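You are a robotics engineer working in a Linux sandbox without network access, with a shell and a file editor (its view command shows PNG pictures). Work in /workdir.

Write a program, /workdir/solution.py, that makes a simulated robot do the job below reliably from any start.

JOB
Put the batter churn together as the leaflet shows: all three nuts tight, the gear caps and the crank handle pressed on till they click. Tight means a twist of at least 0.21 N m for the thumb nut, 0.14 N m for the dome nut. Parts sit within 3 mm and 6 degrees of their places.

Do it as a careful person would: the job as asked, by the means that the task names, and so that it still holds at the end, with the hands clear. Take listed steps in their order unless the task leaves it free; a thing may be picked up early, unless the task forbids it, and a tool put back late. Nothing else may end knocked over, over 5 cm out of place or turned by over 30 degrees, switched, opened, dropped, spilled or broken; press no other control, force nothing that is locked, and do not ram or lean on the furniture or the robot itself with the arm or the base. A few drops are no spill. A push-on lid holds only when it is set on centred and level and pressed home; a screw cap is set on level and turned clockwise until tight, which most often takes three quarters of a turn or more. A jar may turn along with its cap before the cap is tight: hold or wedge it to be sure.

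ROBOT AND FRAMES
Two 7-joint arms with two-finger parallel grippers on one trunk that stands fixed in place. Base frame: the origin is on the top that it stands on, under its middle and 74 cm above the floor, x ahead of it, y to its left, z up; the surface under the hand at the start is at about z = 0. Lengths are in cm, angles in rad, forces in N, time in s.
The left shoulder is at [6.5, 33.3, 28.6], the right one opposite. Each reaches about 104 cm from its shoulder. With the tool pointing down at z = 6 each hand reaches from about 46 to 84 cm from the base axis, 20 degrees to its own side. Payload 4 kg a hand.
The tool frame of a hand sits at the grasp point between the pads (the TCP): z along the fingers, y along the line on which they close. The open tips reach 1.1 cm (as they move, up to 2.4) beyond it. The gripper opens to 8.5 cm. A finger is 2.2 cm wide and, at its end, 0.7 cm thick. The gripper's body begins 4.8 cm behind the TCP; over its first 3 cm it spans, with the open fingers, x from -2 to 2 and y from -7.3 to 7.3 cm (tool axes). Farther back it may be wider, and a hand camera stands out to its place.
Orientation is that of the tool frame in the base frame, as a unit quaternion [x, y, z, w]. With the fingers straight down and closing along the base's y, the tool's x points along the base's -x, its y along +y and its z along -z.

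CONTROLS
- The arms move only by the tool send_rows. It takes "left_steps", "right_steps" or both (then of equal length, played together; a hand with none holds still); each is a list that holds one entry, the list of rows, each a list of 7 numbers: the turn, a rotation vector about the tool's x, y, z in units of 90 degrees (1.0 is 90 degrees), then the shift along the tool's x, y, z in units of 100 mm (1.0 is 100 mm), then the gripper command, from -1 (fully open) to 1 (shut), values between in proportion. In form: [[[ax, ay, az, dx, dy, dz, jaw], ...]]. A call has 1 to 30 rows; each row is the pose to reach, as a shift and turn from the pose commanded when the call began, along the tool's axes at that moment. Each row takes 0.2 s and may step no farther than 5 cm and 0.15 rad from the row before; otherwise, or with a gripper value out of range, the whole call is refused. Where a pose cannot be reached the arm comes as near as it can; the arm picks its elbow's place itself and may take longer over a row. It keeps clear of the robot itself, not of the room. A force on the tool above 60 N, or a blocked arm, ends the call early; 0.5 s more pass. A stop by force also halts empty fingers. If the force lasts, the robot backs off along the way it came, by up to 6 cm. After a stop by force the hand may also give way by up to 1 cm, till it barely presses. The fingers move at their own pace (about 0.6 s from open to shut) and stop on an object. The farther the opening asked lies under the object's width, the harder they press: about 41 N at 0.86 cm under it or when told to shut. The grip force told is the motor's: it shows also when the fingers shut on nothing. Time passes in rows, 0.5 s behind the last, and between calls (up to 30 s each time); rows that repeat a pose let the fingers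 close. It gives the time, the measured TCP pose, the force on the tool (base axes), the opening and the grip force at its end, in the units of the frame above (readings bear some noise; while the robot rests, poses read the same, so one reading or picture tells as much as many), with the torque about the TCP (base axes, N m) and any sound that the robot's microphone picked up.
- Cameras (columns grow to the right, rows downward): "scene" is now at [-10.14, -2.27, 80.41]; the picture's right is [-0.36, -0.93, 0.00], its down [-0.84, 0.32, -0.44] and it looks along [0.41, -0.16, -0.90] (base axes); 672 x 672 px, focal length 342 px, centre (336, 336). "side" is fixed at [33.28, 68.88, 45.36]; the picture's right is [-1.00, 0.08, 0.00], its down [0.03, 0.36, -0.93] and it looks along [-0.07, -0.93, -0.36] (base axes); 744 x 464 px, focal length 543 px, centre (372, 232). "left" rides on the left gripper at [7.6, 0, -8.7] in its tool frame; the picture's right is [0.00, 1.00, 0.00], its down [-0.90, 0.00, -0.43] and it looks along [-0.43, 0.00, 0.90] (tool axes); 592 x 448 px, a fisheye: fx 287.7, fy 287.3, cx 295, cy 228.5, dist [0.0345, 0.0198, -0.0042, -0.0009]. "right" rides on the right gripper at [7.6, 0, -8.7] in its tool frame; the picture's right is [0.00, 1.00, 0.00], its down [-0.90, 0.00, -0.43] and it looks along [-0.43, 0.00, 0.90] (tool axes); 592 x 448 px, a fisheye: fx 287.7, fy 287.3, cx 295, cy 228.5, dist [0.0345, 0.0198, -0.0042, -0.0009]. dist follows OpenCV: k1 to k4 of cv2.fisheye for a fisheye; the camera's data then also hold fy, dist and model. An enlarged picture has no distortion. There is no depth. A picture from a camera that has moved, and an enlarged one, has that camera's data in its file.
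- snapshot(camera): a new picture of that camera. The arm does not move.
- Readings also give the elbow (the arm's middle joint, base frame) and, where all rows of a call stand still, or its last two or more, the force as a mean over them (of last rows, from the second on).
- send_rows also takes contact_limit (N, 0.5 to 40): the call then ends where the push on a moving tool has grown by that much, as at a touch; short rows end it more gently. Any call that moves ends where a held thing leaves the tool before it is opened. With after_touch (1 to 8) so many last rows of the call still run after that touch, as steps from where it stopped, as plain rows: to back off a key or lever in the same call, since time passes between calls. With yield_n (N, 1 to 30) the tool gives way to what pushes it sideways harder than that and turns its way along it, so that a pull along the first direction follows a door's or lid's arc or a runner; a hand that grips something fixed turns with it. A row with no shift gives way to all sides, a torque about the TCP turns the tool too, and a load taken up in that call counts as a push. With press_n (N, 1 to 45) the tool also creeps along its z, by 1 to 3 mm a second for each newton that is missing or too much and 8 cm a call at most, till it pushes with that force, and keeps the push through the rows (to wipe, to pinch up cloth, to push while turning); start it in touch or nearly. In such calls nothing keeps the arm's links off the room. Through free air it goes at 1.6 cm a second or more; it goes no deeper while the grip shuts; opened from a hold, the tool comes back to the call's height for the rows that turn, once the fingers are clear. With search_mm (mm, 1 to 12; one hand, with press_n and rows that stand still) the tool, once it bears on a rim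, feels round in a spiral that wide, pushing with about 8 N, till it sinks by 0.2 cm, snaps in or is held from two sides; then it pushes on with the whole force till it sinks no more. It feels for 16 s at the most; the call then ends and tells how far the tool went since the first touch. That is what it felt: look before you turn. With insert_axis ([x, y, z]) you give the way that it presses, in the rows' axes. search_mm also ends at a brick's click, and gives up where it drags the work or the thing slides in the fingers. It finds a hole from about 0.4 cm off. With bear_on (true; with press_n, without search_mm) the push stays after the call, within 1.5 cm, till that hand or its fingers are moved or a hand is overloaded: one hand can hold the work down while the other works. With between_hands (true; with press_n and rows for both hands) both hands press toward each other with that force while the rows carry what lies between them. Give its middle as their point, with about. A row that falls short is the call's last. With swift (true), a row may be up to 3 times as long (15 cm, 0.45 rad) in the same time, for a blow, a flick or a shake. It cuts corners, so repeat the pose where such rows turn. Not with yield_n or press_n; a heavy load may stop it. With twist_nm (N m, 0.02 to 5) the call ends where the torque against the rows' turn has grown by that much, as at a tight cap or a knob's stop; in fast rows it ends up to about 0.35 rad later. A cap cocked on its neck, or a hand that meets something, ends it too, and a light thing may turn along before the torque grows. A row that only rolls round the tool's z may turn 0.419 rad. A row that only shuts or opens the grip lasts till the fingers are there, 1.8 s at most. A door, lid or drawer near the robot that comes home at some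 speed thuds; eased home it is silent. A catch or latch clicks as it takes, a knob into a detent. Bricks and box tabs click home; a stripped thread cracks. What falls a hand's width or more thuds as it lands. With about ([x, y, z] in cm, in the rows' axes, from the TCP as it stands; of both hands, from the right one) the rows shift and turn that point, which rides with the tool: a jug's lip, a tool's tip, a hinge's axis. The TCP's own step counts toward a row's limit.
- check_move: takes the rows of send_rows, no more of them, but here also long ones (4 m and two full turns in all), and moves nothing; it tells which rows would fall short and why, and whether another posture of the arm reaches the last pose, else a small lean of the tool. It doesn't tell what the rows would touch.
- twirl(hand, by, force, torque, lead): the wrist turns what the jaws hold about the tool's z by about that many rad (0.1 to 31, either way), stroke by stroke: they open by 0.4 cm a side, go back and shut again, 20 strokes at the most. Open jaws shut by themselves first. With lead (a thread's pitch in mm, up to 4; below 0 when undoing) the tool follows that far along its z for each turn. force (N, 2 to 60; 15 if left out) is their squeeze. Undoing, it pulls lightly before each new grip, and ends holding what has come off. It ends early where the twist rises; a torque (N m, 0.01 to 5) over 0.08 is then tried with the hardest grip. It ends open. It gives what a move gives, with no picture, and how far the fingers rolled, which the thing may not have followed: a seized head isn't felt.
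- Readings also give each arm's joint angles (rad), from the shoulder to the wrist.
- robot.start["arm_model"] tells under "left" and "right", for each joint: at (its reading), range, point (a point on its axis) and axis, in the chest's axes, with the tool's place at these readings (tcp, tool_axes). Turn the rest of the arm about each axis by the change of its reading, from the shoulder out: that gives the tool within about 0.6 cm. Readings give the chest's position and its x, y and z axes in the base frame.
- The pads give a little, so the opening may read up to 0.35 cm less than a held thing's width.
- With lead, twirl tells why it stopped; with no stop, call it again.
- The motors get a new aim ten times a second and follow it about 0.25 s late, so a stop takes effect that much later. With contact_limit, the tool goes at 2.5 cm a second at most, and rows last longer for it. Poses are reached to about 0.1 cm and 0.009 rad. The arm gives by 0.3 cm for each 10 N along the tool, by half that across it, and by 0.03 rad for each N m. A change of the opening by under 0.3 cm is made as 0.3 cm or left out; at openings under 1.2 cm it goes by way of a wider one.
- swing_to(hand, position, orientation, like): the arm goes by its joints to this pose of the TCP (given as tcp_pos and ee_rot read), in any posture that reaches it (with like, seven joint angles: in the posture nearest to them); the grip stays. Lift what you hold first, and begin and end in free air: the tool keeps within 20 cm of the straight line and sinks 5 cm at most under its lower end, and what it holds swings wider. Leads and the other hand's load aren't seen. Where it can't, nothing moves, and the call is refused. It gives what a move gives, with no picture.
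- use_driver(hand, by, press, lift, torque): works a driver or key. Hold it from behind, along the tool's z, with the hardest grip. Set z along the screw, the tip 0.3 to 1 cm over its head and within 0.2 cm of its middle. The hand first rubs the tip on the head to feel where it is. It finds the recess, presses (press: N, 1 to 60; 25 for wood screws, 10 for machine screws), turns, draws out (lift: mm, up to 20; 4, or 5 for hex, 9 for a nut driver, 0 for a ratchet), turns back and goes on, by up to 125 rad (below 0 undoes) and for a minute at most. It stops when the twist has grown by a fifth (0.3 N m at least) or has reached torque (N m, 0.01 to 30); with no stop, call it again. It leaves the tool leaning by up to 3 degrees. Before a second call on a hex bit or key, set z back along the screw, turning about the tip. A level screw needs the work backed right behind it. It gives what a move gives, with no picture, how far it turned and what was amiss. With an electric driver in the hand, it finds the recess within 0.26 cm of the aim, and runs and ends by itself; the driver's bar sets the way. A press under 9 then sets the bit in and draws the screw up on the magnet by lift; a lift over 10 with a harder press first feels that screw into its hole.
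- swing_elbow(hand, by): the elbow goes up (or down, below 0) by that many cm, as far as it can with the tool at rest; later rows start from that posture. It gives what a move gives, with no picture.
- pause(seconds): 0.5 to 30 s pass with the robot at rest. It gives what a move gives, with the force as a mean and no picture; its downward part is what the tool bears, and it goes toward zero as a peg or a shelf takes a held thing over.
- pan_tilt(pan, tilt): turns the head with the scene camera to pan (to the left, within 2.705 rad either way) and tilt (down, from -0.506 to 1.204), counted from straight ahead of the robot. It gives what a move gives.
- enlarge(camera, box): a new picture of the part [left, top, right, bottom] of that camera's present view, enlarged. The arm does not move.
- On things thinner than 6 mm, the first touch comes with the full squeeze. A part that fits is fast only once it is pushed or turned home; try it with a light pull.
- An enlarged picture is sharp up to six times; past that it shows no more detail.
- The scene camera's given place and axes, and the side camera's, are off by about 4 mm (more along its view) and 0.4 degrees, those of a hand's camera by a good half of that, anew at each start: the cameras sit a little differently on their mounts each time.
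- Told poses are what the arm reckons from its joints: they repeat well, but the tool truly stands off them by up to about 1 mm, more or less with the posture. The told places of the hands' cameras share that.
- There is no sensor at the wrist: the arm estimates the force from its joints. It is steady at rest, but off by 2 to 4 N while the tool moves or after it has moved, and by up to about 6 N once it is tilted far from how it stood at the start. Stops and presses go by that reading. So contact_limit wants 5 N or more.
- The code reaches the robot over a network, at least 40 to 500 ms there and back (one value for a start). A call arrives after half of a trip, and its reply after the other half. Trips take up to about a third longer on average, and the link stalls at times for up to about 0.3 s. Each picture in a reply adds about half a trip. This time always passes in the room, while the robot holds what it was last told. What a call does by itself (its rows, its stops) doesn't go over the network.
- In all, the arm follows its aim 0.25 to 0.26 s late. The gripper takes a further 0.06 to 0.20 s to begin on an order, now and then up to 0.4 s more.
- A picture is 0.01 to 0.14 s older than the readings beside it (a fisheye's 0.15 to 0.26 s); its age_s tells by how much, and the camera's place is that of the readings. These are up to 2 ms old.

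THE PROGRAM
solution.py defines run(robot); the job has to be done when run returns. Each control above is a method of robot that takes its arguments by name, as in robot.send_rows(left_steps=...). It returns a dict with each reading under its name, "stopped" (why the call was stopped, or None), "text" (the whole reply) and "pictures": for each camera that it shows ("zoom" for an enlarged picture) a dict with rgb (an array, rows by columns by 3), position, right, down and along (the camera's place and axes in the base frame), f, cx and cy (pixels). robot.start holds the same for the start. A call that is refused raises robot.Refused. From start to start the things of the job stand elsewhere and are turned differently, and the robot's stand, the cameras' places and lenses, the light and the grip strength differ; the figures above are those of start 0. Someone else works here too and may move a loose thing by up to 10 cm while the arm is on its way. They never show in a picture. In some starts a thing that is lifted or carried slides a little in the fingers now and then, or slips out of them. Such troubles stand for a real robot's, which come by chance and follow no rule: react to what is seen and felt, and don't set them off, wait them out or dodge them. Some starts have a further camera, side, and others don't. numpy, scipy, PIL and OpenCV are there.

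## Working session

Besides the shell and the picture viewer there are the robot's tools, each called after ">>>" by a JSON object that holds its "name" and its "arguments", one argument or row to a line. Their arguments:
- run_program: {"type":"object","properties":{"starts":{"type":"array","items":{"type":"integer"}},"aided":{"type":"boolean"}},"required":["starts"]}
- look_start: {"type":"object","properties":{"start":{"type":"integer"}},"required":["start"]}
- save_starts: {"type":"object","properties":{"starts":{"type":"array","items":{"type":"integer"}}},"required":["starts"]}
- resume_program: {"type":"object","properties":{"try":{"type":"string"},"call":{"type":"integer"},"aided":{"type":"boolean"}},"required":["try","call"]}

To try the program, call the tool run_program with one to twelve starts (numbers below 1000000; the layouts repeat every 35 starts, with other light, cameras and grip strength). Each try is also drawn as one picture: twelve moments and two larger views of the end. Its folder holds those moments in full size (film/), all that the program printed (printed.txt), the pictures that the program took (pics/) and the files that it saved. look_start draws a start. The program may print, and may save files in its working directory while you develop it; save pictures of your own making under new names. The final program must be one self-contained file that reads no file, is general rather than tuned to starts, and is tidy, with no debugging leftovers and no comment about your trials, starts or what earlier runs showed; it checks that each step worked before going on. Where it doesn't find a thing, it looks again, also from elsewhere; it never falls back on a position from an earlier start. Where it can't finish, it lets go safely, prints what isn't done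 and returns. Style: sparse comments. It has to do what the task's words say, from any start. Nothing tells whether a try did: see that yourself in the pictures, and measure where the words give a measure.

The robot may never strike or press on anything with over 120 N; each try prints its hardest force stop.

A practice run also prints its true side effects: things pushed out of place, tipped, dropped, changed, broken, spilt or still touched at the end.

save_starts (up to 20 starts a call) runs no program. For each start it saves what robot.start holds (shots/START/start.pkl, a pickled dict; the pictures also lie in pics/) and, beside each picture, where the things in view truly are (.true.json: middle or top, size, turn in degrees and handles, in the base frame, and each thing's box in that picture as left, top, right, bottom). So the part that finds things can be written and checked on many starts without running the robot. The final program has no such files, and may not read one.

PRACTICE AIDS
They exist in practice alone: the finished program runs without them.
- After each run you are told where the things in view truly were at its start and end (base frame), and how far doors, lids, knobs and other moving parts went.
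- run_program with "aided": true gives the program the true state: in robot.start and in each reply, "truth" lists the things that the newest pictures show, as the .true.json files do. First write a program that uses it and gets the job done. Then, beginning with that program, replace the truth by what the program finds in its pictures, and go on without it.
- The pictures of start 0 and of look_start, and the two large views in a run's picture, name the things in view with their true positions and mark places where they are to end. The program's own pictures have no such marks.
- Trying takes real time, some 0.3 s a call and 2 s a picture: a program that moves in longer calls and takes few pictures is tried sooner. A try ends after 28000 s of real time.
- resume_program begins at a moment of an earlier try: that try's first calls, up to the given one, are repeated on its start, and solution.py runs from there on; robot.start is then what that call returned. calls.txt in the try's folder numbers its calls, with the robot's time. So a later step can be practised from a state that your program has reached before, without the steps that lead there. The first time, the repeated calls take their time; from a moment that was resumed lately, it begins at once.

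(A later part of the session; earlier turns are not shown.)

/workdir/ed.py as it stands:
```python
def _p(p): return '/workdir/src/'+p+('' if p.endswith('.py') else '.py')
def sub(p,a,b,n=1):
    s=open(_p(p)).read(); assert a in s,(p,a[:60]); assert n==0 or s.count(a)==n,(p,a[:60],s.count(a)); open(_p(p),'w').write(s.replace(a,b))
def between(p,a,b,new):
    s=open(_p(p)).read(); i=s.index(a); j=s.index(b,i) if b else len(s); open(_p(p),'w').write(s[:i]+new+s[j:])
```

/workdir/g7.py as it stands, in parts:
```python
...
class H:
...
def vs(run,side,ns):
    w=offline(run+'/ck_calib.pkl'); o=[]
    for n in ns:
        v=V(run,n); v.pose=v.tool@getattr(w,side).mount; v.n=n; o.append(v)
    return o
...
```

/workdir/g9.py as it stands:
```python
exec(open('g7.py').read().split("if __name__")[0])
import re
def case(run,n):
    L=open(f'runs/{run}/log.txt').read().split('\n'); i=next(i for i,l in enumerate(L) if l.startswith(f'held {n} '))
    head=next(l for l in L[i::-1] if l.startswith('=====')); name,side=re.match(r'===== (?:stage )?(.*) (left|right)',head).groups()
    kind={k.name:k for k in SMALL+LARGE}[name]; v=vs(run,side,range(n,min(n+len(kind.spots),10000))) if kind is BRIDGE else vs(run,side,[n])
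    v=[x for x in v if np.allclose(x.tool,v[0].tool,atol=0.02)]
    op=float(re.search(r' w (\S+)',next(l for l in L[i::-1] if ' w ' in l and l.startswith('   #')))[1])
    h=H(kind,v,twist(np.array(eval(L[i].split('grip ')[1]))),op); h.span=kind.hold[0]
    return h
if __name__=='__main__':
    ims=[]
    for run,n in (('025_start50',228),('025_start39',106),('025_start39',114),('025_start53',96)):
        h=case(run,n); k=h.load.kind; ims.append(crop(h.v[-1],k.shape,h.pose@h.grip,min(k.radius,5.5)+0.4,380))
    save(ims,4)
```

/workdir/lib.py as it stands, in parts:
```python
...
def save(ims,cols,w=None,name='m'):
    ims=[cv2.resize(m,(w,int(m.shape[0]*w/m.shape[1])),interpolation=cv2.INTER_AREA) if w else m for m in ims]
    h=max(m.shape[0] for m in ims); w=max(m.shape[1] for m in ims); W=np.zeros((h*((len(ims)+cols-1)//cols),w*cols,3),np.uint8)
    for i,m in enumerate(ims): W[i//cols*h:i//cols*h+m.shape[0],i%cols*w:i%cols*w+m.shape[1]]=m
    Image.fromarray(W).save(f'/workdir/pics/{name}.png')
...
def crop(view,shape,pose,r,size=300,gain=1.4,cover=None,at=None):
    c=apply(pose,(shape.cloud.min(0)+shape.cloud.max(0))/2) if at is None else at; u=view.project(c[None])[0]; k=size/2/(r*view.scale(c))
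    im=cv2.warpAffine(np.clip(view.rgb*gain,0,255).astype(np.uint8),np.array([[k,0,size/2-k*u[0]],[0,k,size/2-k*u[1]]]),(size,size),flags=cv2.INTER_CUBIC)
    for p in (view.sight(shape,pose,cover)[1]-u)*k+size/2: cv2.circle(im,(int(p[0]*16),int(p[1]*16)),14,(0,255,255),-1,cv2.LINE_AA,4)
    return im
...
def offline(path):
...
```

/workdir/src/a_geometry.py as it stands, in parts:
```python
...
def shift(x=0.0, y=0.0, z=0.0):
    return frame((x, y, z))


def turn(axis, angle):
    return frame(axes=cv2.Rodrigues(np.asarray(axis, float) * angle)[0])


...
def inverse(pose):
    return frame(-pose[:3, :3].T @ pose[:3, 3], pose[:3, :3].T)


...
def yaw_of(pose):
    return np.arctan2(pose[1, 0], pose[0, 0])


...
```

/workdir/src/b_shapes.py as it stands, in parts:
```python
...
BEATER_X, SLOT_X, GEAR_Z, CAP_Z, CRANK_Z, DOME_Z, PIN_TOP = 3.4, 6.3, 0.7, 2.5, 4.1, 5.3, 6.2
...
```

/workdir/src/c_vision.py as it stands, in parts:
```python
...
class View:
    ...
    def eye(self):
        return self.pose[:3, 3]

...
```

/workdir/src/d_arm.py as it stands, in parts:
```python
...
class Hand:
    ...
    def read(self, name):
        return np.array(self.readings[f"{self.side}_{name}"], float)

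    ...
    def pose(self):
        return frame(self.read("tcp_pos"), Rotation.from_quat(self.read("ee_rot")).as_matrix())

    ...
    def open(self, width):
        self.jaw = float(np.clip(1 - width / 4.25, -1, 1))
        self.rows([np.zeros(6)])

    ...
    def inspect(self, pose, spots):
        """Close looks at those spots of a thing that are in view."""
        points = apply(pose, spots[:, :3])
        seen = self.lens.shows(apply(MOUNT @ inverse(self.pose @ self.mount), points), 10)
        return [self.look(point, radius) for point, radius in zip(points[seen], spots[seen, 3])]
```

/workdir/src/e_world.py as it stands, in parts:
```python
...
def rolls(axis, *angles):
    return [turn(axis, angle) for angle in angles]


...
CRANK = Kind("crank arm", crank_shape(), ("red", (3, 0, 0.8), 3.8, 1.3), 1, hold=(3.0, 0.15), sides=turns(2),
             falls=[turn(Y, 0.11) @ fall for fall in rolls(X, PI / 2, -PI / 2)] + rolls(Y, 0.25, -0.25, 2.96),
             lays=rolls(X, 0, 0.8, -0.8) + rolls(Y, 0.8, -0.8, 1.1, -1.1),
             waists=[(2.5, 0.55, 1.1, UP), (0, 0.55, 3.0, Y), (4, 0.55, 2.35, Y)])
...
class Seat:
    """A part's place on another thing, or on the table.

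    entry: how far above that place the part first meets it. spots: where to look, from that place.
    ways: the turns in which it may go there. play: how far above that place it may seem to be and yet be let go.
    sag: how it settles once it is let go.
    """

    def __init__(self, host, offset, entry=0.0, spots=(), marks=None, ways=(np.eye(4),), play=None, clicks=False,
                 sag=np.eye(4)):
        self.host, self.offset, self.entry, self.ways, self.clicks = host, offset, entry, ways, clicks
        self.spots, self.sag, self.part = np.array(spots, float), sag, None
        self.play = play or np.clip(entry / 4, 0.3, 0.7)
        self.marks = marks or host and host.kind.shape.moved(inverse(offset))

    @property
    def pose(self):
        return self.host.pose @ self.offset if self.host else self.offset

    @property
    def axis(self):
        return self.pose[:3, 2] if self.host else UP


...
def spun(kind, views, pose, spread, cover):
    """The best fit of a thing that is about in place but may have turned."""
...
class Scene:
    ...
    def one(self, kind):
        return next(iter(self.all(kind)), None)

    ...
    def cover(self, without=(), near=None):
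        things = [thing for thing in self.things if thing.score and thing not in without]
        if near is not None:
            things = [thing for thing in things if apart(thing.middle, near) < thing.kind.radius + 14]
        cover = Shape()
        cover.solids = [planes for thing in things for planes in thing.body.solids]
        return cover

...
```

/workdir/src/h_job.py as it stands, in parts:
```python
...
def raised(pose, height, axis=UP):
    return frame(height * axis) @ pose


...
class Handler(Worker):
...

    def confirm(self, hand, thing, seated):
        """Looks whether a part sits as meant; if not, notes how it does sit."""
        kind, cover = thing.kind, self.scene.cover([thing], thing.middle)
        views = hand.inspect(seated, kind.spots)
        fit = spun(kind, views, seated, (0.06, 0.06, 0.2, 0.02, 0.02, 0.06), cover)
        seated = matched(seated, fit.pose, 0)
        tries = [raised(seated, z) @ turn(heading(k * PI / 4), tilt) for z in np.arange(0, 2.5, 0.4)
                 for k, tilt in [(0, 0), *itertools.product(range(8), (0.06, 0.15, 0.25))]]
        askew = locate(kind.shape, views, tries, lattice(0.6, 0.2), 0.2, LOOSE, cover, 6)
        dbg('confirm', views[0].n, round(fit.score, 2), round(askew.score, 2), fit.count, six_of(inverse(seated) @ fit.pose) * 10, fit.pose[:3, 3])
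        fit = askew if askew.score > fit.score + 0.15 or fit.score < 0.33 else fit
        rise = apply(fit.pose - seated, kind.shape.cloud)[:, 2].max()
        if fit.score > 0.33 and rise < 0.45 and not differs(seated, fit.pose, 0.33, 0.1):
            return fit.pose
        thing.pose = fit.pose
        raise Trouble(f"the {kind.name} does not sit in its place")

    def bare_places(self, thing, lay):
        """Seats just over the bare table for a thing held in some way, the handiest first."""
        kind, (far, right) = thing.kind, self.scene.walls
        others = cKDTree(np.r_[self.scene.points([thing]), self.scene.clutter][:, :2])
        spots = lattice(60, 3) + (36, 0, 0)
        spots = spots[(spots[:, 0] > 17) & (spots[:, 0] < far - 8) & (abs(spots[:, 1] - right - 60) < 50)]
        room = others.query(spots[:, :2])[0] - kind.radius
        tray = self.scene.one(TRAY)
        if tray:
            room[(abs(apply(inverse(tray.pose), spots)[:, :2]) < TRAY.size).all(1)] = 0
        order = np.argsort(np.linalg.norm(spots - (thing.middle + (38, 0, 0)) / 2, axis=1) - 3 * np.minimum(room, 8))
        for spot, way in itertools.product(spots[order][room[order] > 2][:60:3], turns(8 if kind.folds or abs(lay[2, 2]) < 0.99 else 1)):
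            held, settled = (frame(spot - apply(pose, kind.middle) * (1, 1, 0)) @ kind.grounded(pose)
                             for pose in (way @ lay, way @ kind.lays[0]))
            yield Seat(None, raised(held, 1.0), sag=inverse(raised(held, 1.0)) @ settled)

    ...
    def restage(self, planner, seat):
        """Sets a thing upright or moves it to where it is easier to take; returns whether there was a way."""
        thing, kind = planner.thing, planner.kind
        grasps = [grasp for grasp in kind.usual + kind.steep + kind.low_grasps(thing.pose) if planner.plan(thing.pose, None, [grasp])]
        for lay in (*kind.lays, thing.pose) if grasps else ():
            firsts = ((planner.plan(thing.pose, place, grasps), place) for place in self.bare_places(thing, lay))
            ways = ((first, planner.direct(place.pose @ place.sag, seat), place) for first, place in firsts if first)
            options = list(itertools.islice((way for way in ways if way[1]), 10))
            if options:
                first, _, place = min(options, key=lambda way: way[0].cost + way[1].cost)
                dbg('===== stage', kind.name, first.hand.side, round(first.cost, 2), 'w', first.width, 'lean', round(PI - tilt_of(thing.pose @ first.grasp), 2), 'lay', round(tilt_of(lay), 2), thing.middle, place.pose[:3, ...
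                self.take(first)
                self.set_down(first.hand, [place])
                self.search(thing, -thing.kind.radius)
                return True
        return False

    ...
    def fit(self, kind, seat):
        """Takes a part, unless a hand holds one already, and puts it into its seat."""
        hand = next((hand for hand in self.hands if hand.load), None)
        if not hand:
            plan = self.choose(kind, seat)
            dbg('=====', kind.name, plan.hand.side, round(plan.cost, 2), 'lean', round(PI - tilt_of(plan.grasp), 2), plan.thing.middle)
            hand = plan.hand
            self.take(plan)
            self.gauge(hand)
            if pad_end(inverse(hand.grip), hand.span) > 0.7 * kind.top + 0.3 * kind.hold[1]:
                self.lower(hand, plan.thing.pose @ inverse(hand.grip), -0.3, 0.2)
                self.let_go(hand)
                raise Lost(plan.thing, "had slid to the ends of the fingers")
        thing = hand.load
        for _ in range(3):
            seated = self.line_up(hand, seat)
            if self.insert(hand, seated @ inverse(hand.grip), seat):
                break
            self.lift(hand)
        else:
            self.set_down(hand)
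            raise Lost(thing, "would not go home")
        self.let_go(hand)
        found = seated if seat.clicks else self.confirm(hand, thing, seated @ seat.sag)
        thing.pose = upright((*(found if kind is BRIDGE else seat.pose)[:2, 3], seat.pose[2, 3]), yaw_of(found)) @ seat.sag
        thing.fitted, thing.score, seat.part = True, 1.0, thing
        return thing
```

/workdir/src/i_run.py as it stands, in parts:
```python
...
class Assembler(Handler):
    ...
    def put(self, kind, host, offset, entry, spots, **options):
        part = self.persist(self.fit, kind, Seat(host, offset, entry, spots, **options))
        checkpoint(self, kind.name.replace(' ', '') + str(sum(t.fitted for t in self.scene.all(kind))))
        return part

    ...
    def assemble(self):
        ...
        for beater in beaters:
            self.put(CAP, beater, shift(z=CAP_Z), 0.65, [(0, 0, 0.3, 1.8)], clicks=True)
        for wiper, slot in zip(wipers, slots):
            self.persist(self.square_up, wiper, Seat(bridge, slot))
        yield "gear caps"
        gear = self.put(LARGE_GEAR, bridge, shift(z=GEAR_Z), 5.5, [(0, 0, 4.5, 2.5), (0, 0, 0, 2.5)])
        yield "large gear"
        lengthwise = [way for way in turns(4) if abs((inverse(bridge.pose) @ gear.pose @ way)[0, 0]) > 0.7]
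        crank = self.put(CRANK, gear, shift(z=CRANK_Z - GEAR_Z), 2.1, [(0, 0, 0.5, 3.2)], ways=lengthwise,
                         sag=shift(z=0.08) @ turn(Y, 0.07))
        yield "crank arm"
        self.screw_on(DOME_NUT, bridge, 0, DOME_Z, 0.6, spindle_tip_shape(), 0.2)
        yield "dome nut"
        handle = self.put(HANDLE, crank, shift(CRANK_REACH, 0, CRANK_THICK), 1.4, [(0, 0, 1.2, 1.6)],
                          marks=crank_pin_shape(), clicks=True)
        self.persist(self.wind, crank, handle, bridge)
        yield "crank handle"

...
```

```bash
cd /workdir; cat > r6.py <<'E'
from g9 import *
import os
G2=dict(globals())
def dbg(*a): global last; last=a
G2["dbg"]=dbg; exec(open("src/h_job.py").read(),G2); Hd=G2["Handler"]
ims=[]
for run in sorted(glob.glob('runs/029*')+glob.glob('runs/027*')):
    run=run[5:]
    if not os.path.exists(f'runs/{run}/ck_crankarm1.pkl'): continue
    w=offline(run+'/ck_crankarm1.pkl'); c=w.scene.one(CRANK); P=c.pose.copy(); on=False
    for l in open(f'runs/{run}/log.txt'):
        if l.startswith('===== '): on='===== crank arm' in l; side=l.split()[3] if on else None
        if l.startswith('LEFT'): left=l.strip()
        if on and l.startswith('confirm'):
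            n=int(l.split()[1]); v=vs(run,side,[n]); h=H(CRANK,v,np.eye(4),3.6); c.pose=P.copy()
            try: Hd.confirm(w,h,c,P); r='ok'
            except (Trouble,G2['Trouble']): r='BAD'
            print(run,n,l.split()[2:4],'|',*last[2:6],r,left[-28:])
            if r=='BAD' or last[3]>last[2]+0.1: ims.append(crop(v[0],CRANK.shape,P,5,400,cover=w.scene.cover([c])))
if ims: save(ims,3)
E
python r6.py
```

```text
027_start36 273 ['0.48', '0.59'] | 0.66 0.66 120 [ 0.03  0.35 -0.19  0.02  0.29 -0.  ] ok m [20.9, 12.8, 16.6] -93.0 6
027_start37 278 ['0.63', '0.68'] | 0.65 0.68 127 [-0.39 -0.04 -0.   -0.    0.18  0.  ] ok rm [32.1, 15.1, 16.6] 12.0 6
027_start41 269 ['0.67', '0.73'] | 0.56 0.78 112 [ 0.6  -1.19 -1.7   0.07  0.25 -0.  ] BAD [31.9, -0.6, 16.5] -105.0 11
027_start45 296 ['0.72', '0.7'] | 0.56 0.77 127 [-1.86 -0.32  0.91  0.11  0.17 -0.  ] BAD [29.2, -15.8, 16.5] 137.0 11
027_start48 261 ['0.57', '0.76'] | 0.73 0.87 110 [ 1.7   1.76 -0.68 -0.03 -0.6  -0.  ] ok rm [36.7, 4.7, 16.7] -96.0 1
027_start48 270 ['0.5', '0.7'] | 0.55 0.79 128 [ 0.74  0.87  1.11  0.07  0.43 -0.  ] ok m [36.6, 4.7, 16.5] -96.0 11
027_start73 271 ['0.64', '0.71'] | 0.55 0.73 129 [-1.18  0.05  0.21  0.08  0.24 -0.  ] BAD [38.1, -20.3, 16.5] -32.0 12
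027_start74 275 ['0.3', '0.7'] | 0.23 0.7 122 [-0.08 -0.91 -0.12 -0.05 -0.07 -0.  ] BAD m [26.9, 3.9, 16.5] -79.0 12
027_start74 284 ['0.65', '0.66'] | 0.62 0.81 126 [-0.07  0.05 -1.13  0.11  0.49 -0.  ] BAD m [27.0, 3.9, 16.5] -79.0 12
027_start79 272 ['0.61', '0.71'] | 0.61 0.77 127 [ 0.45 -0.21 -0.19  0.    0.33 -0.  ] BAD  [32.8, -19.1, 16.5] -7.0 11
027_start81 248 ['0.69', '0.73'] | 0.71 0.82 131 [ 0.3  -0.15 -0.52 -0.01  0.22  0.  ] ok m [25.1, 12.8, 16.6] -94.0 6
027_start89 225 ['0.61', '0.69'] | 0.61 0.73 124 [-0.32 -0.51 -0.36  0.02  0.27 -0.  ] ok  [23.9, -15.1, 16.5] 83.0 11
029_start106 197 ['0.5', '0.68'] | 0.64 0.69 122 [ 1.45  2.15 -0.13 -0.03  0.32  0.  ] ok m [20.9, 12.7, 16.6] -93.0 6
029_start106 206 ['0.62', '0.38'] | 0.71 0.42 128 [ 0.85  0.1  -0.32  0.07  0.19 -0.  ] ok m [20.8, 12.8, 16.6] -92.0 6
029_start107 216 ['0.63', '0.64'] | 0.63 0.66 130 [-0.8  -1.71  0.1  -0.02  0.18  0.  ] ok rm [32.1, 15.0, 16.6] 12.0 6
029_start108 239 ['0.62', '0.62'] | 0.62 0.66 127 [-0.29  0.    0.33 -0.01  0.11  0.  ] ok m [37.1, -16.5, 16.6] 57.0 6
029_start112 210 ['0.46', '0.32'] | 0.55 0.28 116 [-0.04  0.59 -0.85 -0.06  0.01  0.  ] ok rm [27.4, 4.7, 16.6] 175.0 6
029_start120 240 ['0.66', '0.69'] | 0.74 0.75 130 [-1.26  0.02  0.1   0.01  0.15 -0.  ] ok rm [35.2, -2.3, 16.6] 88.0 6
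029_start30 246 ['0.51', '0.57'] | 0.61 0.65 123 [ 0.55  0.12  0.35 -0.02  0.35  0.  ] ok rm [25.6, 7.1, 16.6] -75.0 6
029_start31 203 ['0.64', '0.67'] | 0.67 0.71 131 [-0.65  0.11 -0.98 -0.01  0.1   0.  ] ok m [25.8, 10.8, 16.6] -88.0 6
029_start32 225 ['0.41', '0.66'] | 0.46 0.76 123 [ 0.22  1.9   0.54 -0.01 -0.12 -0.  ] BAD m [27.9, 13.5, 16.7] -97.0 0
029_start32 234 ['0.49', '0.68'] | 0.66 0.73 125 [ 1.08 -0.33 -0.31  0.08  0.27 -0.  ] ok m [27.7, 13.5, 16.6] -97.0 6
029_start33 259 ['0.6', '0.64'] | 0.58 0.66 130 [-1.37 -1.45  0.23 -0.01  0.28  0.  ] ok m [32.3, -23.1, 16.6] -2.0 7
```

```bash
cd /workdir; for r in runs/027* runs/029*; do echo $r $(grep "crank arm" $r/truth.txt | tail -4 | tr '\n' ';' | sed 's/crank arm//g'); done; grep -n "crank arm" runs/027_start41/log.txt | tail; awk '/^===== crank arm/{f=1} /^===== dome/{f=0} f' runs/027_start41/log.txt | tail -22 | cut -c1-170
```

```text
runs/027_start36 903 [20.9, 12.8, 16.8] -93.0 0;904 [20.9, 12.8, 16.6] -93.0 6;969 [20.9, 12.8, 16.7] -93.0 4;1033 [20.8, 13.0, 16.6] -93.0 5;
runs/027_start37 813 [32.1, 15.1, 16.6] 12.0 6;909 [32.1, 15.1, 16.7] 12.0 4;967 [32.2, 15.1, 16.6] 12.0 6;968 [32.1, 15.1, 16.7] 12.0 4;
runs/027_start41 1011 [30.1, 2.2, 16.7] 178.0 4;1012 [30.1, 2.4, 16.7] 174.0 4;1013 [30.1, 2.6, 16.7] 169.0 4;1014 [30.2, 2.8, 16.7] 164.0 4;
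runs/027_start45 1131 [32.5, -15.3, 16.7] 63.0 4;1132 [32.6, -15.4, 16.7] 59.0 3;1133 [32.8, -15.6, 16.7] 54.0 4;1134 [32.9, -15.7, 16.7] 50.0 4;
runs/027_start48 1120 [39.4, 6.7, 16.7] -16.0 4;1121 [39.5, 6.9, 16.7] -12.0 4;1122 [39.5, 7.1, 16.7] -8.0 4;1141 [39.5, 7.2, 16.7] -6.0 4;
runs/027_start53 1090 [31.1, -20.5, 19.4] -179.0 1;1091 [31.1, -20.6, 17.8] -179.0 1;1092 [30.8, -20.7, 16.7] -179.0 0;1093 [30.7, -20.6, 16.5] -179.0 11;
runs/027_start73 1132 [37.4, -16.7, 16.7] 50.0 4;1147 [37.3, -16.7, 16.7] 53.0 4;1149 [37.2, -16.6, 16.7] 55.0 4;1150 [37.1, -16.6, 16.7] 57.0 4;
runs/027_start74 1028 [24.0, 5.9, 16.7] -162.0 4;1029 [23.9, 6.1, 16.7] -165.0 4;1048 [23.9, 6.1, 16.7] -167.0 4;1051 [23.9, 6.2, 16.7] -169.0 4;
runs/027_start79 1137 [30.9, -16.2, 16.7] 70.0 4;1138 [30.7, -16.1, 16.7] 74.0 4;1139 [30.6, -16.1, 16.7] 78.0 4;1140 [30.4, -16.1, 16.7] 82.0 4;
runs/027_start81 820 [25.1, 12.8, 16.6] -94.0 6;890 [25.1, 12.8, 16.7] -95.0 4;950 [25.0, 12.9, 16.6] -94.0 4;1000 [25.1, 12.9, 16.6] -92.0 5;
runs/027_start84 900 [29.6, 13.8, 21.1] -95.0 12;901 [29.6, 13.6, 22.5] -95.0 7;902 [29.6, 13.7, 16.0] -97.0 29;903 [29.6, 13.7, 16.0] -97.0 29;
runs/027_start89 935 [26.1, -17.5, 16.7] 9.0 4;936 [26.1, -17.7, 16.7] 5.0 4;937 [26.1, -17.9, 16.7] 0.0 4;938 [26.1, -18.1, 16.7] -4.0 4;
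runs/029_start106 692 [20.8, 12.8, 16.6] -92.0 6;739 [20.7, 12.9, 16.7] -95.0 4;778 [20.9, 12.8, 16.6] -92.0 6;780 [20.9, 12.8, 16.6] -92.0 4;
runs/029_start107 700 [32.1, 15.0, 16.6] 12.0 6;745 [32.1, 15.0, 16.7] 11.0 4;776 [32.2, 14.9, 16.6] 10.0 6;777 [32.1, 14.9, 16.7] 10.0 4;
runs/029_start108 676 [37.1, -16.5, 16.6] 57.0 6;725 [37.2, -16.6, 16.7] 56.0 4;759 [37.2, -16.6, 16.6] 57.0 6;760 [37.1, -16.6, 16.7] 57.0 4;
runs/029_start112 656 [27.4, 4.7, 16.6] 175.0 6;704 [27.4, 4.7, 16.7] 174.0 4;736 [27.4, 4.8, 16.6] 174.0 6;737 [27.4, 4.8, 16.7] 174.0 4;
runs/029_start120 707 [35.2, -2.3, 16.6] 88.0 6;754 [35.3, -2.3, 16.7] 88.0 4;785 [35.3, -2.3, 16.6] 87.0 6;787 [35.3, -2.3, 16.6] 88.0 4;
runs/029_start30 688 [25.6, 7.1, 16.6] -75.0 6;737 [25.6, 7.0, 16.7] -75.0 4;771 [25.6, 7.0, 16.6] -74.0 6;772 [25.6, 7.0, 16.7] -74.0 4;
runs/029_start31 642 [25.8, 10.8, 16.6] -88.0 6;692 [25.7, 10.8, 16.7] -89.0 4;722 [25.8, 10.8, 16.6] -88.0 6;724 [25.8, 10.8, 16.6] -88.0 4;
runs/029_start32 839 [27.7, 13.5, 16.6] -97.0 6;888 [27.7, 13.5, 16.7] -99.0 4;918 [27.8, 13.4, 16.6] -97.0 6;919 [27.8, 13.5, 16.7] -97.0 4;
runs/029_start33 717 [32.3, -23.1, 16.6] -2.0 7;763 [32.3, -23.1, 16.7] -4.0 4;796 [32.4, -23.1, 16.6] -4.0 6;797 [32.3, -23.1, 16.7] -4.0 4;
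runs/029_start34
1044:TRUTH 992 crank arm [30.6, 0.5, 16.7] -141.0 3 -> [30.4, 0.7, 16.7] -147.0 4
1048:TRUTH 993 crank arm [30.4, 0.7, 16.7] -147.0 4 -> [30.3, 0.9, 16.7] -153.0 4
1052:TRUTH 994 crank arm [30.3, 0.9, 16.7] -153.0 4 -> [30.2, 1.2, 16.7] -160.0 4
1056:TRUTH 995 crank arm [30.2, 1.2, 16.7] -160.0 4 -> [30.1, 1.5, 16.7] -166.0 4
1060:TRUTH 996 crank arm [30.1, 1.5, 16.7] -166.0 4 -> [30.1, 1.8, 16.7] -173.0 4
1077:TRUTH 1010 crank arm [30.1, 1.8, 16.7] -173.0 4 -> [30.1, 2.0, 16.7] -176.0 4
1081:TRUTH 1011 crank arm [30.1, 2.0, 16.7] -176.0 4 -> [30.1, 2.2, 16.7] 178.0 4
1085:TRUTH 1012 crank arm [30.1, 2.2, 16.7] 178.0 4 -> [30.1, 2.4, 16.7] 174.0 4
1089:TRUTH 1013 crank arm [30.1, 2.4, 16.7] 174.0 4 -> [30.1, 2.6, 16.7] 169.0 4
1093:TRUTH 1014 crank arm [30.1, 2.6, 16.7] 169.0 4 -> [30.2, 2.8, 16.7] 164.0 4
   #799 t2179 l send_ 10r j1.00 {'contact_limit': 20} [23.41, -34.36, 7.54] F [1.1, 1.2, -0.3] w 3.0 34.1   
held 263 63/52 65/52 66/48 0 [ 0.   -0.19 -0.   -0.   -0.    0.07] grip [-0.418, 0.003, 2.661, 3.105, 0.006, 0.471]
   #802 t2185 l swing   [39.83, 2.39, 23.82] F [-0.7, 0.1, 0.2] w 3.0 33.7   
held 264 56/45 59/42 63/53 0 [ 0.02 -0.26 -0.   -0.   -0.    0.02] grip [-0.421, -0.037, 2.629, 3.106, 0.017, 0.472]
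track 265 0.56 315 [-0.65  0.53  0.33  0.01 -0.    0.01]
respin 266 0.85 192 [-1.91  0.16  0.33  0.01  0.08 -0.01]
   #808 t2194 l send_ 5r j1.00  [29.39, 5.83, 22.33] F [-0.6, 1.2, 0.5] w 3.0 33.6   
seat 267 0.75 397 [-2.03  0.33 -0.15  0.    0.   -0.01]
   #811 t2199 l send_ 3r j1.00  [32.68, 2.37, 20.77] F [-1.2, 1.2, -0.5] w 3.0 33.9   
   #812 t2200 l send_ 5r j1.00  [32.62, 2.37, 20.59] F [0.4, 1.9, -1.1] w 3.0 34.1   
   #settle [-0.44 -0.17  0.4 ] [0.82 3.12 0.24]
   #813 t2202 l send_ 5r j1.00  [32.65, 2.39, 20.54] F [-0.7, 0.0, -0.2] w 3.0 33.8   
   #settle [-0.14  0.03 -0.1 ] [0.82 3.12 0.24]
   #814 t2209 l send_ 30r j1.00 {'contact_limit': 7} [32.71, 2.34, 18.11] F [-1.8, 0.4, 5.3] w 3.0 33.5   
   #815 t2210 l send_ 1r j1.00 {'contact_limit': 7} [32.71, 2.34, 18.11] F [-2.2, 0.6, 7.5] w 3.0 33.3   
lowered 0.01 [ 0.46 -0.47]
LEFT 816 crank arm [31.9, -0.6, 16.5] -105.0 11
TRUTH 816 crank arm [32.0, -0.5, 16.7] -105.0 0 -> [31.9, -0.6, 16.5] -105.0 11
   #816 t2211 l send_ 1r j0.14  [32.71, 2.35, 18.11] F [0.4, -0.4, 0.7] w 3.61 0.1   
   #817 t2213 l send_ 4r j0.14  [32.94, 3.19, 20.53] F [0.4, 0.2, 0.8] w 3.61 0.1   
confirm 269 0.67 0.73 110 [-0.06  0.65 -2.19 -0.    0.17  0.  ] [32.69  2.04 15.35]
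CHECKPOINT crankarm1 call 819 real 5367
```

```bash
cd /workdir; grep -n "sag" src/*.py; python - <<'E'
from ed import *
sub('e_world','''    sag: how it settles once it is let go.''','''    sags: how it may settle once it is let go, the usual way first.''')
sub('e_world','''                 sag=np.eye(4)):''','''                 sags=(np.eye(4),)):''')
sub('e_world','self.spots, self.sag, self.part = np.array(spots, float), sag, None','self.spots, self.sags, self.part = np.array(spots, float), sags, None')
sub('h_job','''    def confirm(self, hand, thing, seated):
        """Looks whether a part sits as meant; if not, notes how it does sit."""
        kind, cover = thing.kind, self.scene.cover([thing], thing.middle)
        views = hand.inspect(seated, kind.spots)
        fit = spun(kind, views, seated, (0.06, 0.06, 0.2, 0.02, 0.02, 0.06), cover)
''','''    def confirm(self, hand, thing, poses):
        """Looks whether a part sits in one of the poses meant; if not, notes how it does sit."""
        kind, cover = thing.kind, self.scene.cover([thing], thing.middle)
        views = hand.inspect(poses[0], kind.spots)
        fits = [spun(kind, views, pose, (0.06, 0.06, 0.2, 0.02, 0.02, 0.06), cover) for pose in poses]
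        fit, seated = max(zip(fits, poses), key=lambda pair: pair[0].score)
''')
sub('h_job','sag=inverse(raised(held, 1.0)) @ settled)','sags=[inverse(raised(held, 1.0)) @ settled])')
sub('h_job','place.pose @ place.sag,','place.pose @ place.sags[0],')
sub('h_job','self.confirm(hand, thing, seated @ seat.sag)','self.confirm(hand, thing, [seated @ sag for sag in seat.sags])')
sub('h_job','yaw_of(found)) @ seat.sag\n','yaw_of(found)) @ seat.sags[0]\n')
sub('i_run','''        crank = self.put(CRANK, gear, shift(z=CRANK_Z - GEAR_Z), 2.1, [(0, 0, 0.5, 3.2)], ways=lengthwise,
                         sag=shift(z=0.08) @ turn(Y, 0.07))
''','''        droops = [shift(1.25) @ droop @ shift(-1.25) for droop in rolls(Y, 0.07, 0, 0.13, 0.2)]
        crank = self.put(CRANK, gear, shift(z=CRANK_Z - GEAR_Z), 2.1, [(0, 0, 0.5, 3.2)], ways=lengthwise, sags=droops)
''')
E
sed -i 's/try: Hd.confirm(w,h,c,P)/try: Hd.confirm(w,h,c,[P@inverse(shift(z=0.08)@turn(Y,0.07))@shift(1.25)@d@shift(-1.25) for d in rolls(Y,.07,0,.13,.2)])/' r6.py; time python r6.py
```

```text
src/e_world.py:149:    sag: how it settles once it is let go.
src/e_world.py:153:                 sag=np.eye(4)):
src/e_world.py:155:        self.spots, self.sag, self.part = np.array(spots, float), sag, None
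src/h_job.py:362:            yield Seat(None, raised(held, 1.0), sag=inverse(raised(held, 1.0)) @ settled)
src/h_job.py:386:            ways = ((first, planner.direct(place.pose @ place.sag, seat), place) for first, place in firsts if first)
src/h_job.py:457:        found = seated if seat.clicks else self.confirm(hand, thing, seated @ seat.sag)
src/h_job.py:458:        thing.pose = upright((*(found if kind is BRIDGE else seat.pose)[:2, 3], seat.pose[2, 3]), yaw_of(found)) @ seat.sag
src/i_run.py:168:                         sag=shift(z=0.08) @ turn(Y, 0.07))
027_start36 273 ['0.48', '0.59'] | 0.66 0.66 120 [ 0.01  0.35 -0.27  0.02  0.29 -0.  ] ok m [20.9, 12.8, 16.6] -93.0 6
027_start37 278 ['0.63', '0.68'] | 0.68 0.68 129 [-0.29 -0.1   0.34 -0.25 -0.08 -0.  ] ok rm [32.1, 15.1, 16.6] 12.0 6
027_start41 269 ['0.67', '0.73'] | 0.78 0.79 131 [-0.14 -1.35 -0.13 -0.02 -0.03 -0.  ] ok [31.9, -0.6, 16.5] -105.0 11
027_start45 296 ['0.72', '0.7'] | 0.72 0.77 131 [-1.29 -0.31  0.22  0.04 -0.05  0.  ] ok [29.2, -15.8, 16.5] 137.0 11
027_start48 261 ['0.57', '0.76'] | 0.84 0.87 110 [ 2.11  1.79 -0.69 -0.02 -0.01 -0.  ] ok rm [36.7, 4.7, 16.7] -96.0 1
027_start48 270 ['0.5', '0.7'] | 0.79 0.79 125 [ 0.68  0.85 -0.87 -0.09  0.38  0.  ] ok m [36.6, 4.7, 16.5] -96.0 11
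027_start73 271 ['0.64', '0.71'] | 0.72 0.73 129 [-0.86  0.32  0.99  0.26  0.09 -0.  ] ok [38.1, -20.3, 16.5] -32.0 12
027_start74 275 ['0.3', '0.7'] | 0.71 0.71 123 [-0.71 -0.88 -0.33 -0.09 -0.06 -0.  ] ok m [26.9, 3.9, 16.5] -79.0 12
027_start74 284 ['0.65', '0.66'] | 0.8 0.81 131 [-0.5  -0.25 -0.13  0.    0.03 -0.  ] ok m [27.0, 3.9, 16.5] -79.0 12
027_start79 272 ['0.61', '0.71'] | 0.77 0.75 127 [-0.04  0.15  0.61  0.26  0.05 -0.  ] ok  [32.8, -19.1, 16.5] -7.0 11
027_start81 248 ['0.69', '0.73'] | 0.77 0.82 131 [ 0.09 -0.03 -0.44  0.03 -0.11  0.  ] ok m [25.1, 12.8, 16.6] -94.0 6
027_start89 225 ['0.61', '0.69'] | 0.72 0.73 129 [-0.72 -0.26  0.14  0.14  0.04 -0.  ] ok  [23.9, -15.1, 16.5] 83.0 11
029_start106 197 ['0.5', '0.68'] | 0.64 0.69 122 [ 1.43  2.14 -0.21 -0.02  0.32  0.  ] ok m [20.9, 12.7, 16.6] -93.0 6
029_start106 206 ['0.62', '0.38'] | 0.71 0.42 128 [ 0.83  0.1  -0.41  0.07  0.19 -0.  ] ok m [20.8, 12.8, 16.6] -92.0 6
029_start107 216 ['0.63', '0.64'] | 0.66 0.66 130 [-0.72 -1.25  0.16  0.07 -0.1   0.  ] ok rm [32.1, 15.0, 16.6] 12.0 6
029_start108 239 ['0.62', '0.62'] | 0.65 0.66 127 [-0.38 -0.25  0.25 -0.16 -0.08 -0.  ] ok m [37.1, -16.5, 16.6] 57.0 6
029_start112 210 ['0.46', '0.32'] | 0.6 0.27 113 [-0.22  0.49 -1.71 -0.18 -0.37 -0.  ] ok rm [27.4, 4.7, 16.6] 175.0 6
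029_start120 240 ['0.66', '0.69'] | 0.74 0.75 131 [-1.04 -0.03 -0.03 -0.1  -0.12 -0.  ] ok rm [35.2, -2.3, 16.6] 88.0 6
029_start30 246 ['0.51', '0.57'] | 0.62 0.65 123 [ 0.24  0.1  -0.28 -0.01 -0.2  -0.  ] ok rm [25.6, 7.1, 16.6] -75.0 6
029_start31 203 ['0.64', '0.67'] | 0.73 0.73 131 [-0.73  0.   -0.46 -0.08 -0.12 -0.  ] ok m [25.8, 10.8, 16.6] -88.0 6
029_start32 225 ['0.41', '0.66'] | 0.62 0.76 105 [ 1.62  1.8   0.18  0.05  0.04 -0.  ] ok m [27.9, 13.5, 16.7] -97.0 0
029_start32 234 ['0.49', '0.68'] | 0.67 0.73 125 [ 1.07 -0.33 -0.4   0.08  0.26 -0.  ] ok m [27.7, 13.5, 16.6] -97.0 6
029_start33 259 ['0.6', '0.64'] | 0.66 0.66 131 [-1.28 -0.87  0.26  0.31 -0.04  0.  ] ok m [32.3, -23.1, 16.6] -2.0 7
real	3m6.640s
user	2m37.030s
sys	0m0.456s
```

```bash
cd /workdir; for r in runs/029*; do echo $r; awk '/^===== wiper/{f=1} /^===== beater/{f=0} f' $r/log.txt | grep -E "^(=====|held|lowered|searched|TROUBLE|near|SLIDE)" | cut -c1-110 | sed 's/ grip.*//'; done | head -130
```

```text
runs/029_start106
===== wiper right 1.64 lean 0.0 [ 41.47 -19.53   5.26]
near 102 0.71 143 0.75 [ 41.82 -19.83   7.92] tilt 0.011
held 103 71/26 78/47 78/44 8/1 1 [ 0.1  -0.11 -0.    0.05 -0.14  0.03]
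held 104 80/63 83/67 83/65 70/50 0 [-0.06  0.21 -0.01 -0.01 -0.   -0.  ]
lowered -0.01 [ 0.26 -0.15]
===== wiper right 1.6 lean 0.0 [ 41.15 -24.91   5.28]
near 110 0.71 153 0.76 [ 41.56 -25.28   7.97] tilt 0.006
held 111 74/29 88/70 87/70 13/1 1 [ 0.39 -0.12  0.02  0.01 -0.11  0.02]
held 112 69/42 85/68 85/68 23/13 1 [-0.36  0.42 -0.03  0.01  0.03  0.24]
lowered 0.06 [0.17 0.29]
===== stage beater left 0.14 w 3.8 lean 0.0 lay 1.52 [39.34 14.52  1.58] [39.   12.15  2.9 ]
near 118 0.62 785 0.57 [41.96 13.28  1.92] tilt 1.533
runs/029_start107
===== wiper right 1.73 lean 0.0 [ 46.87 -33.54   5.23]
near 105 0.62 128 0.62 [ 47.22 -33.48   7.93] tilt 0.031
held 106 61/0 76/49 76/48 7/2 1 [ 0.57  0.    0.01 -0.01  0.29  0.05]
held 107 62/52 77/64 76/64 32/22 1 [ 0.22  0.69  0.01 -0.01 -0.02 -0.2 ]
lowered 0.08 [ 0.16 -0.01]
===== wiper right 1.61 lean 0.15 [ 45.85 -27.86   5.26]
near 113 0.52 142 0.6 [ 46.   -28.11   7.73] tilt 0.033
held 114 68/40 71/48 79/63 13/4 2 [ 1.39  0.   -1.82  0.05 -0.24  0.05]
TROUBLE the wiper had to be put down
===== wiper right 2.23 lean 0.15 [ 62.69 -26.9    5.21]
near 133 0.6 201 0.73 [ 62.81 -27.06   7.25] tilt 0.023
held 134 75/46 80/60 79/58 74/59 1 [ 0.15 -0.22  0.02  0.   -0.05 -0.02]
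held 135 78/54 81/63 81/63 18/5 1 [ 0.23  0.11  0.01 -0.02  0.01  0.05]
lowered -0.17 [ 0.1  -0.13]
runs/029_start108
===== wiper right 1.6 lean 0.0 [ 46.41 -59.4    5.12]
near 132 0.54 152 0.54 [ 46.39 -59.49   8.02] tilt 0.017
held 133 60/3 73/41 74/41 11/6 1 [ 0.54  0.2   0.02 -0.07 -0.23  0.03]
held 134 55/23 68/57 67/54 27/16 1 [ 0.6   0.09  0.03  0.02 -0.07  0.05]
lowered 0.19 [0.42 0.28]
===== wiper right 1.39 lean 0.15 [ 46.42 -53.92   5.19]
near 140 0.61 144 0.56 [ 46.36 -53.95   7.94] tilt 0.017
held 141 55/22 75/60 75/60 16/6 1 [ 0.4   0.2   0.02  0.11 -0.11  0.01]
held 142 65/24 73/45 74/49 12/4 1 [ 0.52 -0.06  0.03  0.01 -0.07 -0.01]
lowered 0.05 [0.05 0.  ]
runs/029_start112
===== wiper right 1.86 lean 0.0 [ 46.14 -30.75   5.18]
near 119 0.7 140 0.75 [ 46.37 -31.07   7.91] tilt 0.008
held 120 81/69 83/71 84/71 54/44 0 [ 0.05 -0.4   0.01  0.02  0.   -0.03]
held 121 49/8 68/57 69/58 24/15 1 [ 1.12  0.09  0.05 -0.01 -0.08  0.04]
lowered 0.26 [ 0.82 -0.42]
===== wiper right 1.72 lean 0.15 [ 46.19 -25.3    5.21]
near 127 0.7 150 0.67 [ 46.41 -25.56   7.96] tilt 0.003
held 128 79/59 77/57 79/63 14/4 0 [ 0.04 -0.23  0.01  0.02 -0.    0.01]
held 129 76/37 80/55 86/68 76/53 2 [-1.37  0.02  2.18  0.    0.    0.04]
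lowered -0.19 [0.06 0.45]
runs/029_start120
===== wiper right 1.66 lean 0.0 [ 48.54 -46.95   5.37]
near 143 0.61 133 0.58 [ 48.5  -46.95   7.93] tilt 0.028
held 144 60/0 73/41 71/21 10/4 1 [ 0.71  0.32  0.02 -0.07  0.22  0.06]
held 145 68/54 75/64 77/65 41/26 1 [-0.25 -0.02 -0.04  0.04  0.01 -0.02]
lowered 0.05 [-0.18 -0.01]
===== wiper right 1.5 lean 0.15 [ 47.88 -41.44   5.27]
near 151 0.57 155 0.59 [ 47.74 -41.52   7.85] tilt 0.041
held 152 43/34 73/57 73/57 12/2 1 [ 0.41  0.26  0.    0.13 -0.34 -0.06]
held 153 73/48 77/55 79/56 27/5 1 [ 0.16  0.17 -0.02 -0.02 -0.05  0.04]
lowered -0.1 [0.07 0.14]
runs/029_start30
===== wiper right 1.74 lean 0.0 [ 44.63 -28.38   5.2 ]
near 134 0.73 125 0.79 [ 44.46 -28.05   7.88] tilt 0.015
held 135 69/45 85/69 84/68 12/2 1 [ 0.21 -0.23  0.    0.09 -0.13 -0.  ]
held 136 66/56 71/60 72/61 16/9 0 [-0.04 -0.16 -0.01  0.    0.   -0.01]
lowered 7.27 [0.13 0.39]
searched 0.09 [-0.77 -0.01]
===== wiper right 1.48 lean 0.15 [ 45.   -22.85   5.17]
near 142 0.6 146 0.61 [ 44.82 -22.58   7.84] tilt 0.013
held 143 58/36 78/56 79/58 14/1 1 [-0.03 -0.23 -0.02  0.12  0.09  0.13]
held 144 70/40 80/61 77/53 74/55 1 [-0.15  0.09 -0.01 -0.02 -0.06 -0.05]
lowered 0.14 [-0.04 -0.13]
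runs/029_start31
===== wiper right 1.74 lean 0.0 [ 40.32 -22.3    5.26]
near 112 0.73 124 0.73 [ 40.21 -22.51   7.9 ] tilt 0.025
held 113 60/3 75/45 75/42 67/36 1 [ 0.42 -0.49  0.   -0.03  0.22 -0.04]
held 114 78/62 80/64 79/63 80/64 0 [ 0.04  0.32  0.01 -0.01  0.    0.05]
lowered 0.1 [-0.19  0.14]
===== wiper right 1.68 lean 0.0 [ 41.   -27.73   5.27]
near 120 0.59 135 0.54 [ 40.93 -27.86   7.86] tilt 0.035
held 121 63/28 74/63 82/69 20/7 1 [-0.42 -0.03 -0.05  0.04  0.36 -0.  ]
held 122 81/64 84/70 87/72 19/7 1 [ 0.16  0.31 -0.01 -0.01 -0.   -0.13]
lowered -0.05 [ 0.05 -0.39]
runs/029_start32
===== wiper right 1.66 lean 0.0 [ 41.73 -21.55   5.27]
near 96 0.71 139 0.72 [ 41.64 -21.94   7.92] tilt 0.004
held 97 72/37 75/42 75/41 73/39 1 [ 0.24 -0.45  0.    0.07 -0.01 -0.07]
held 98 55/13 73/62 74/63 21/10 1 [-0.59  0.36 -0.05 -0.02  0.03  0.06]
lowered 0.08 [-0.32 -0.08]
===== wiper right 1.48 lean 0.15 [ 41.45 -27.     5.28]
near 104 0.54 159 0.67 [ 41.33 -27.4    7.92] tilt 0.008
held 105 80/63 83/69 81/67 13/5 1 [ 0.03 -0.29 -0.02  0.03 -0.05 -0.03]
held 106 80/64 73/49 81/66 31/21 0 [ 0.   -0.03  0.    0.   -0.   -0.  ]
lowered 0.01 [ 0.06 -0.13]
runs/029_start33
===== wiper right 2.4 lean 0.2 [ 39.49 -61.56   5.26]
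near 172 0.55 143 0.72 [ 39.32 -61.3    7.91] tilt 0.01
held 173 58/0 81/69 82/69 13/3 1 [ 0.73  0.08  0.02 -0.    0.02  0.02]
held 174 78/48 82/61 85/69 74/54 1 [ 0.24 -0.21 -0.01 -0.   -0.05 -0.02]
lowered 0.1 [ 0.41 -0.11]
===== wiper right 1.51 lean 0.15 [ 40.03 -56.05   5.23]
near 180 0.59 155 0.57 [ 39.83 -55.87   7.9 ] tilt 0.015
held 181 59/32 76/61 75/61 15/4 1 [-0.29  0.12 -0.01  0.02 -0.08 -0.  ]
held 182 58/14 72/53 79/67 23/19 2 [ 0.58 -0.05  0.25 -0.03 -0.03  0.04]
lowered 0.11 [-0.11 -0.13]
runs/029_start34
===== wiper right 1.68 lean 0.0 [ 35.97 -40.09   5.35]
near 113 0.65 127 0.65 [ 35.88 -40.29   7.86] tilt 0.021
held 114 61/25 73/45 74/26 8/3 1 [ 0.04  0.08 -0.    0.11  0.16  0.03]
held 115 78/59 81/61 86/70 19/7 0 [ 0.01  0.2  -0.   -0.01  0.    0.06]
lowered 0.02 [ 0.29 -0.28]
===== wiper right 1.6 lean 0.15 [ 36.   -34.62   5.32]
near 121 0.56 155 0.55 [ 35.9  -34.84   7.82] tilt 0.021
held 122 58/23 75/56 78/59 13/4 1 [-0.33 -0.06 -0.03  0.11 -0.14 -0.02]
held 123 63/34 69/47 71/49 25/20 1 [ 0.25 -0.1  -0.01 -0.03 -0.07  0.04]
lowered 0.03 [ 0.01 -0.02]
```

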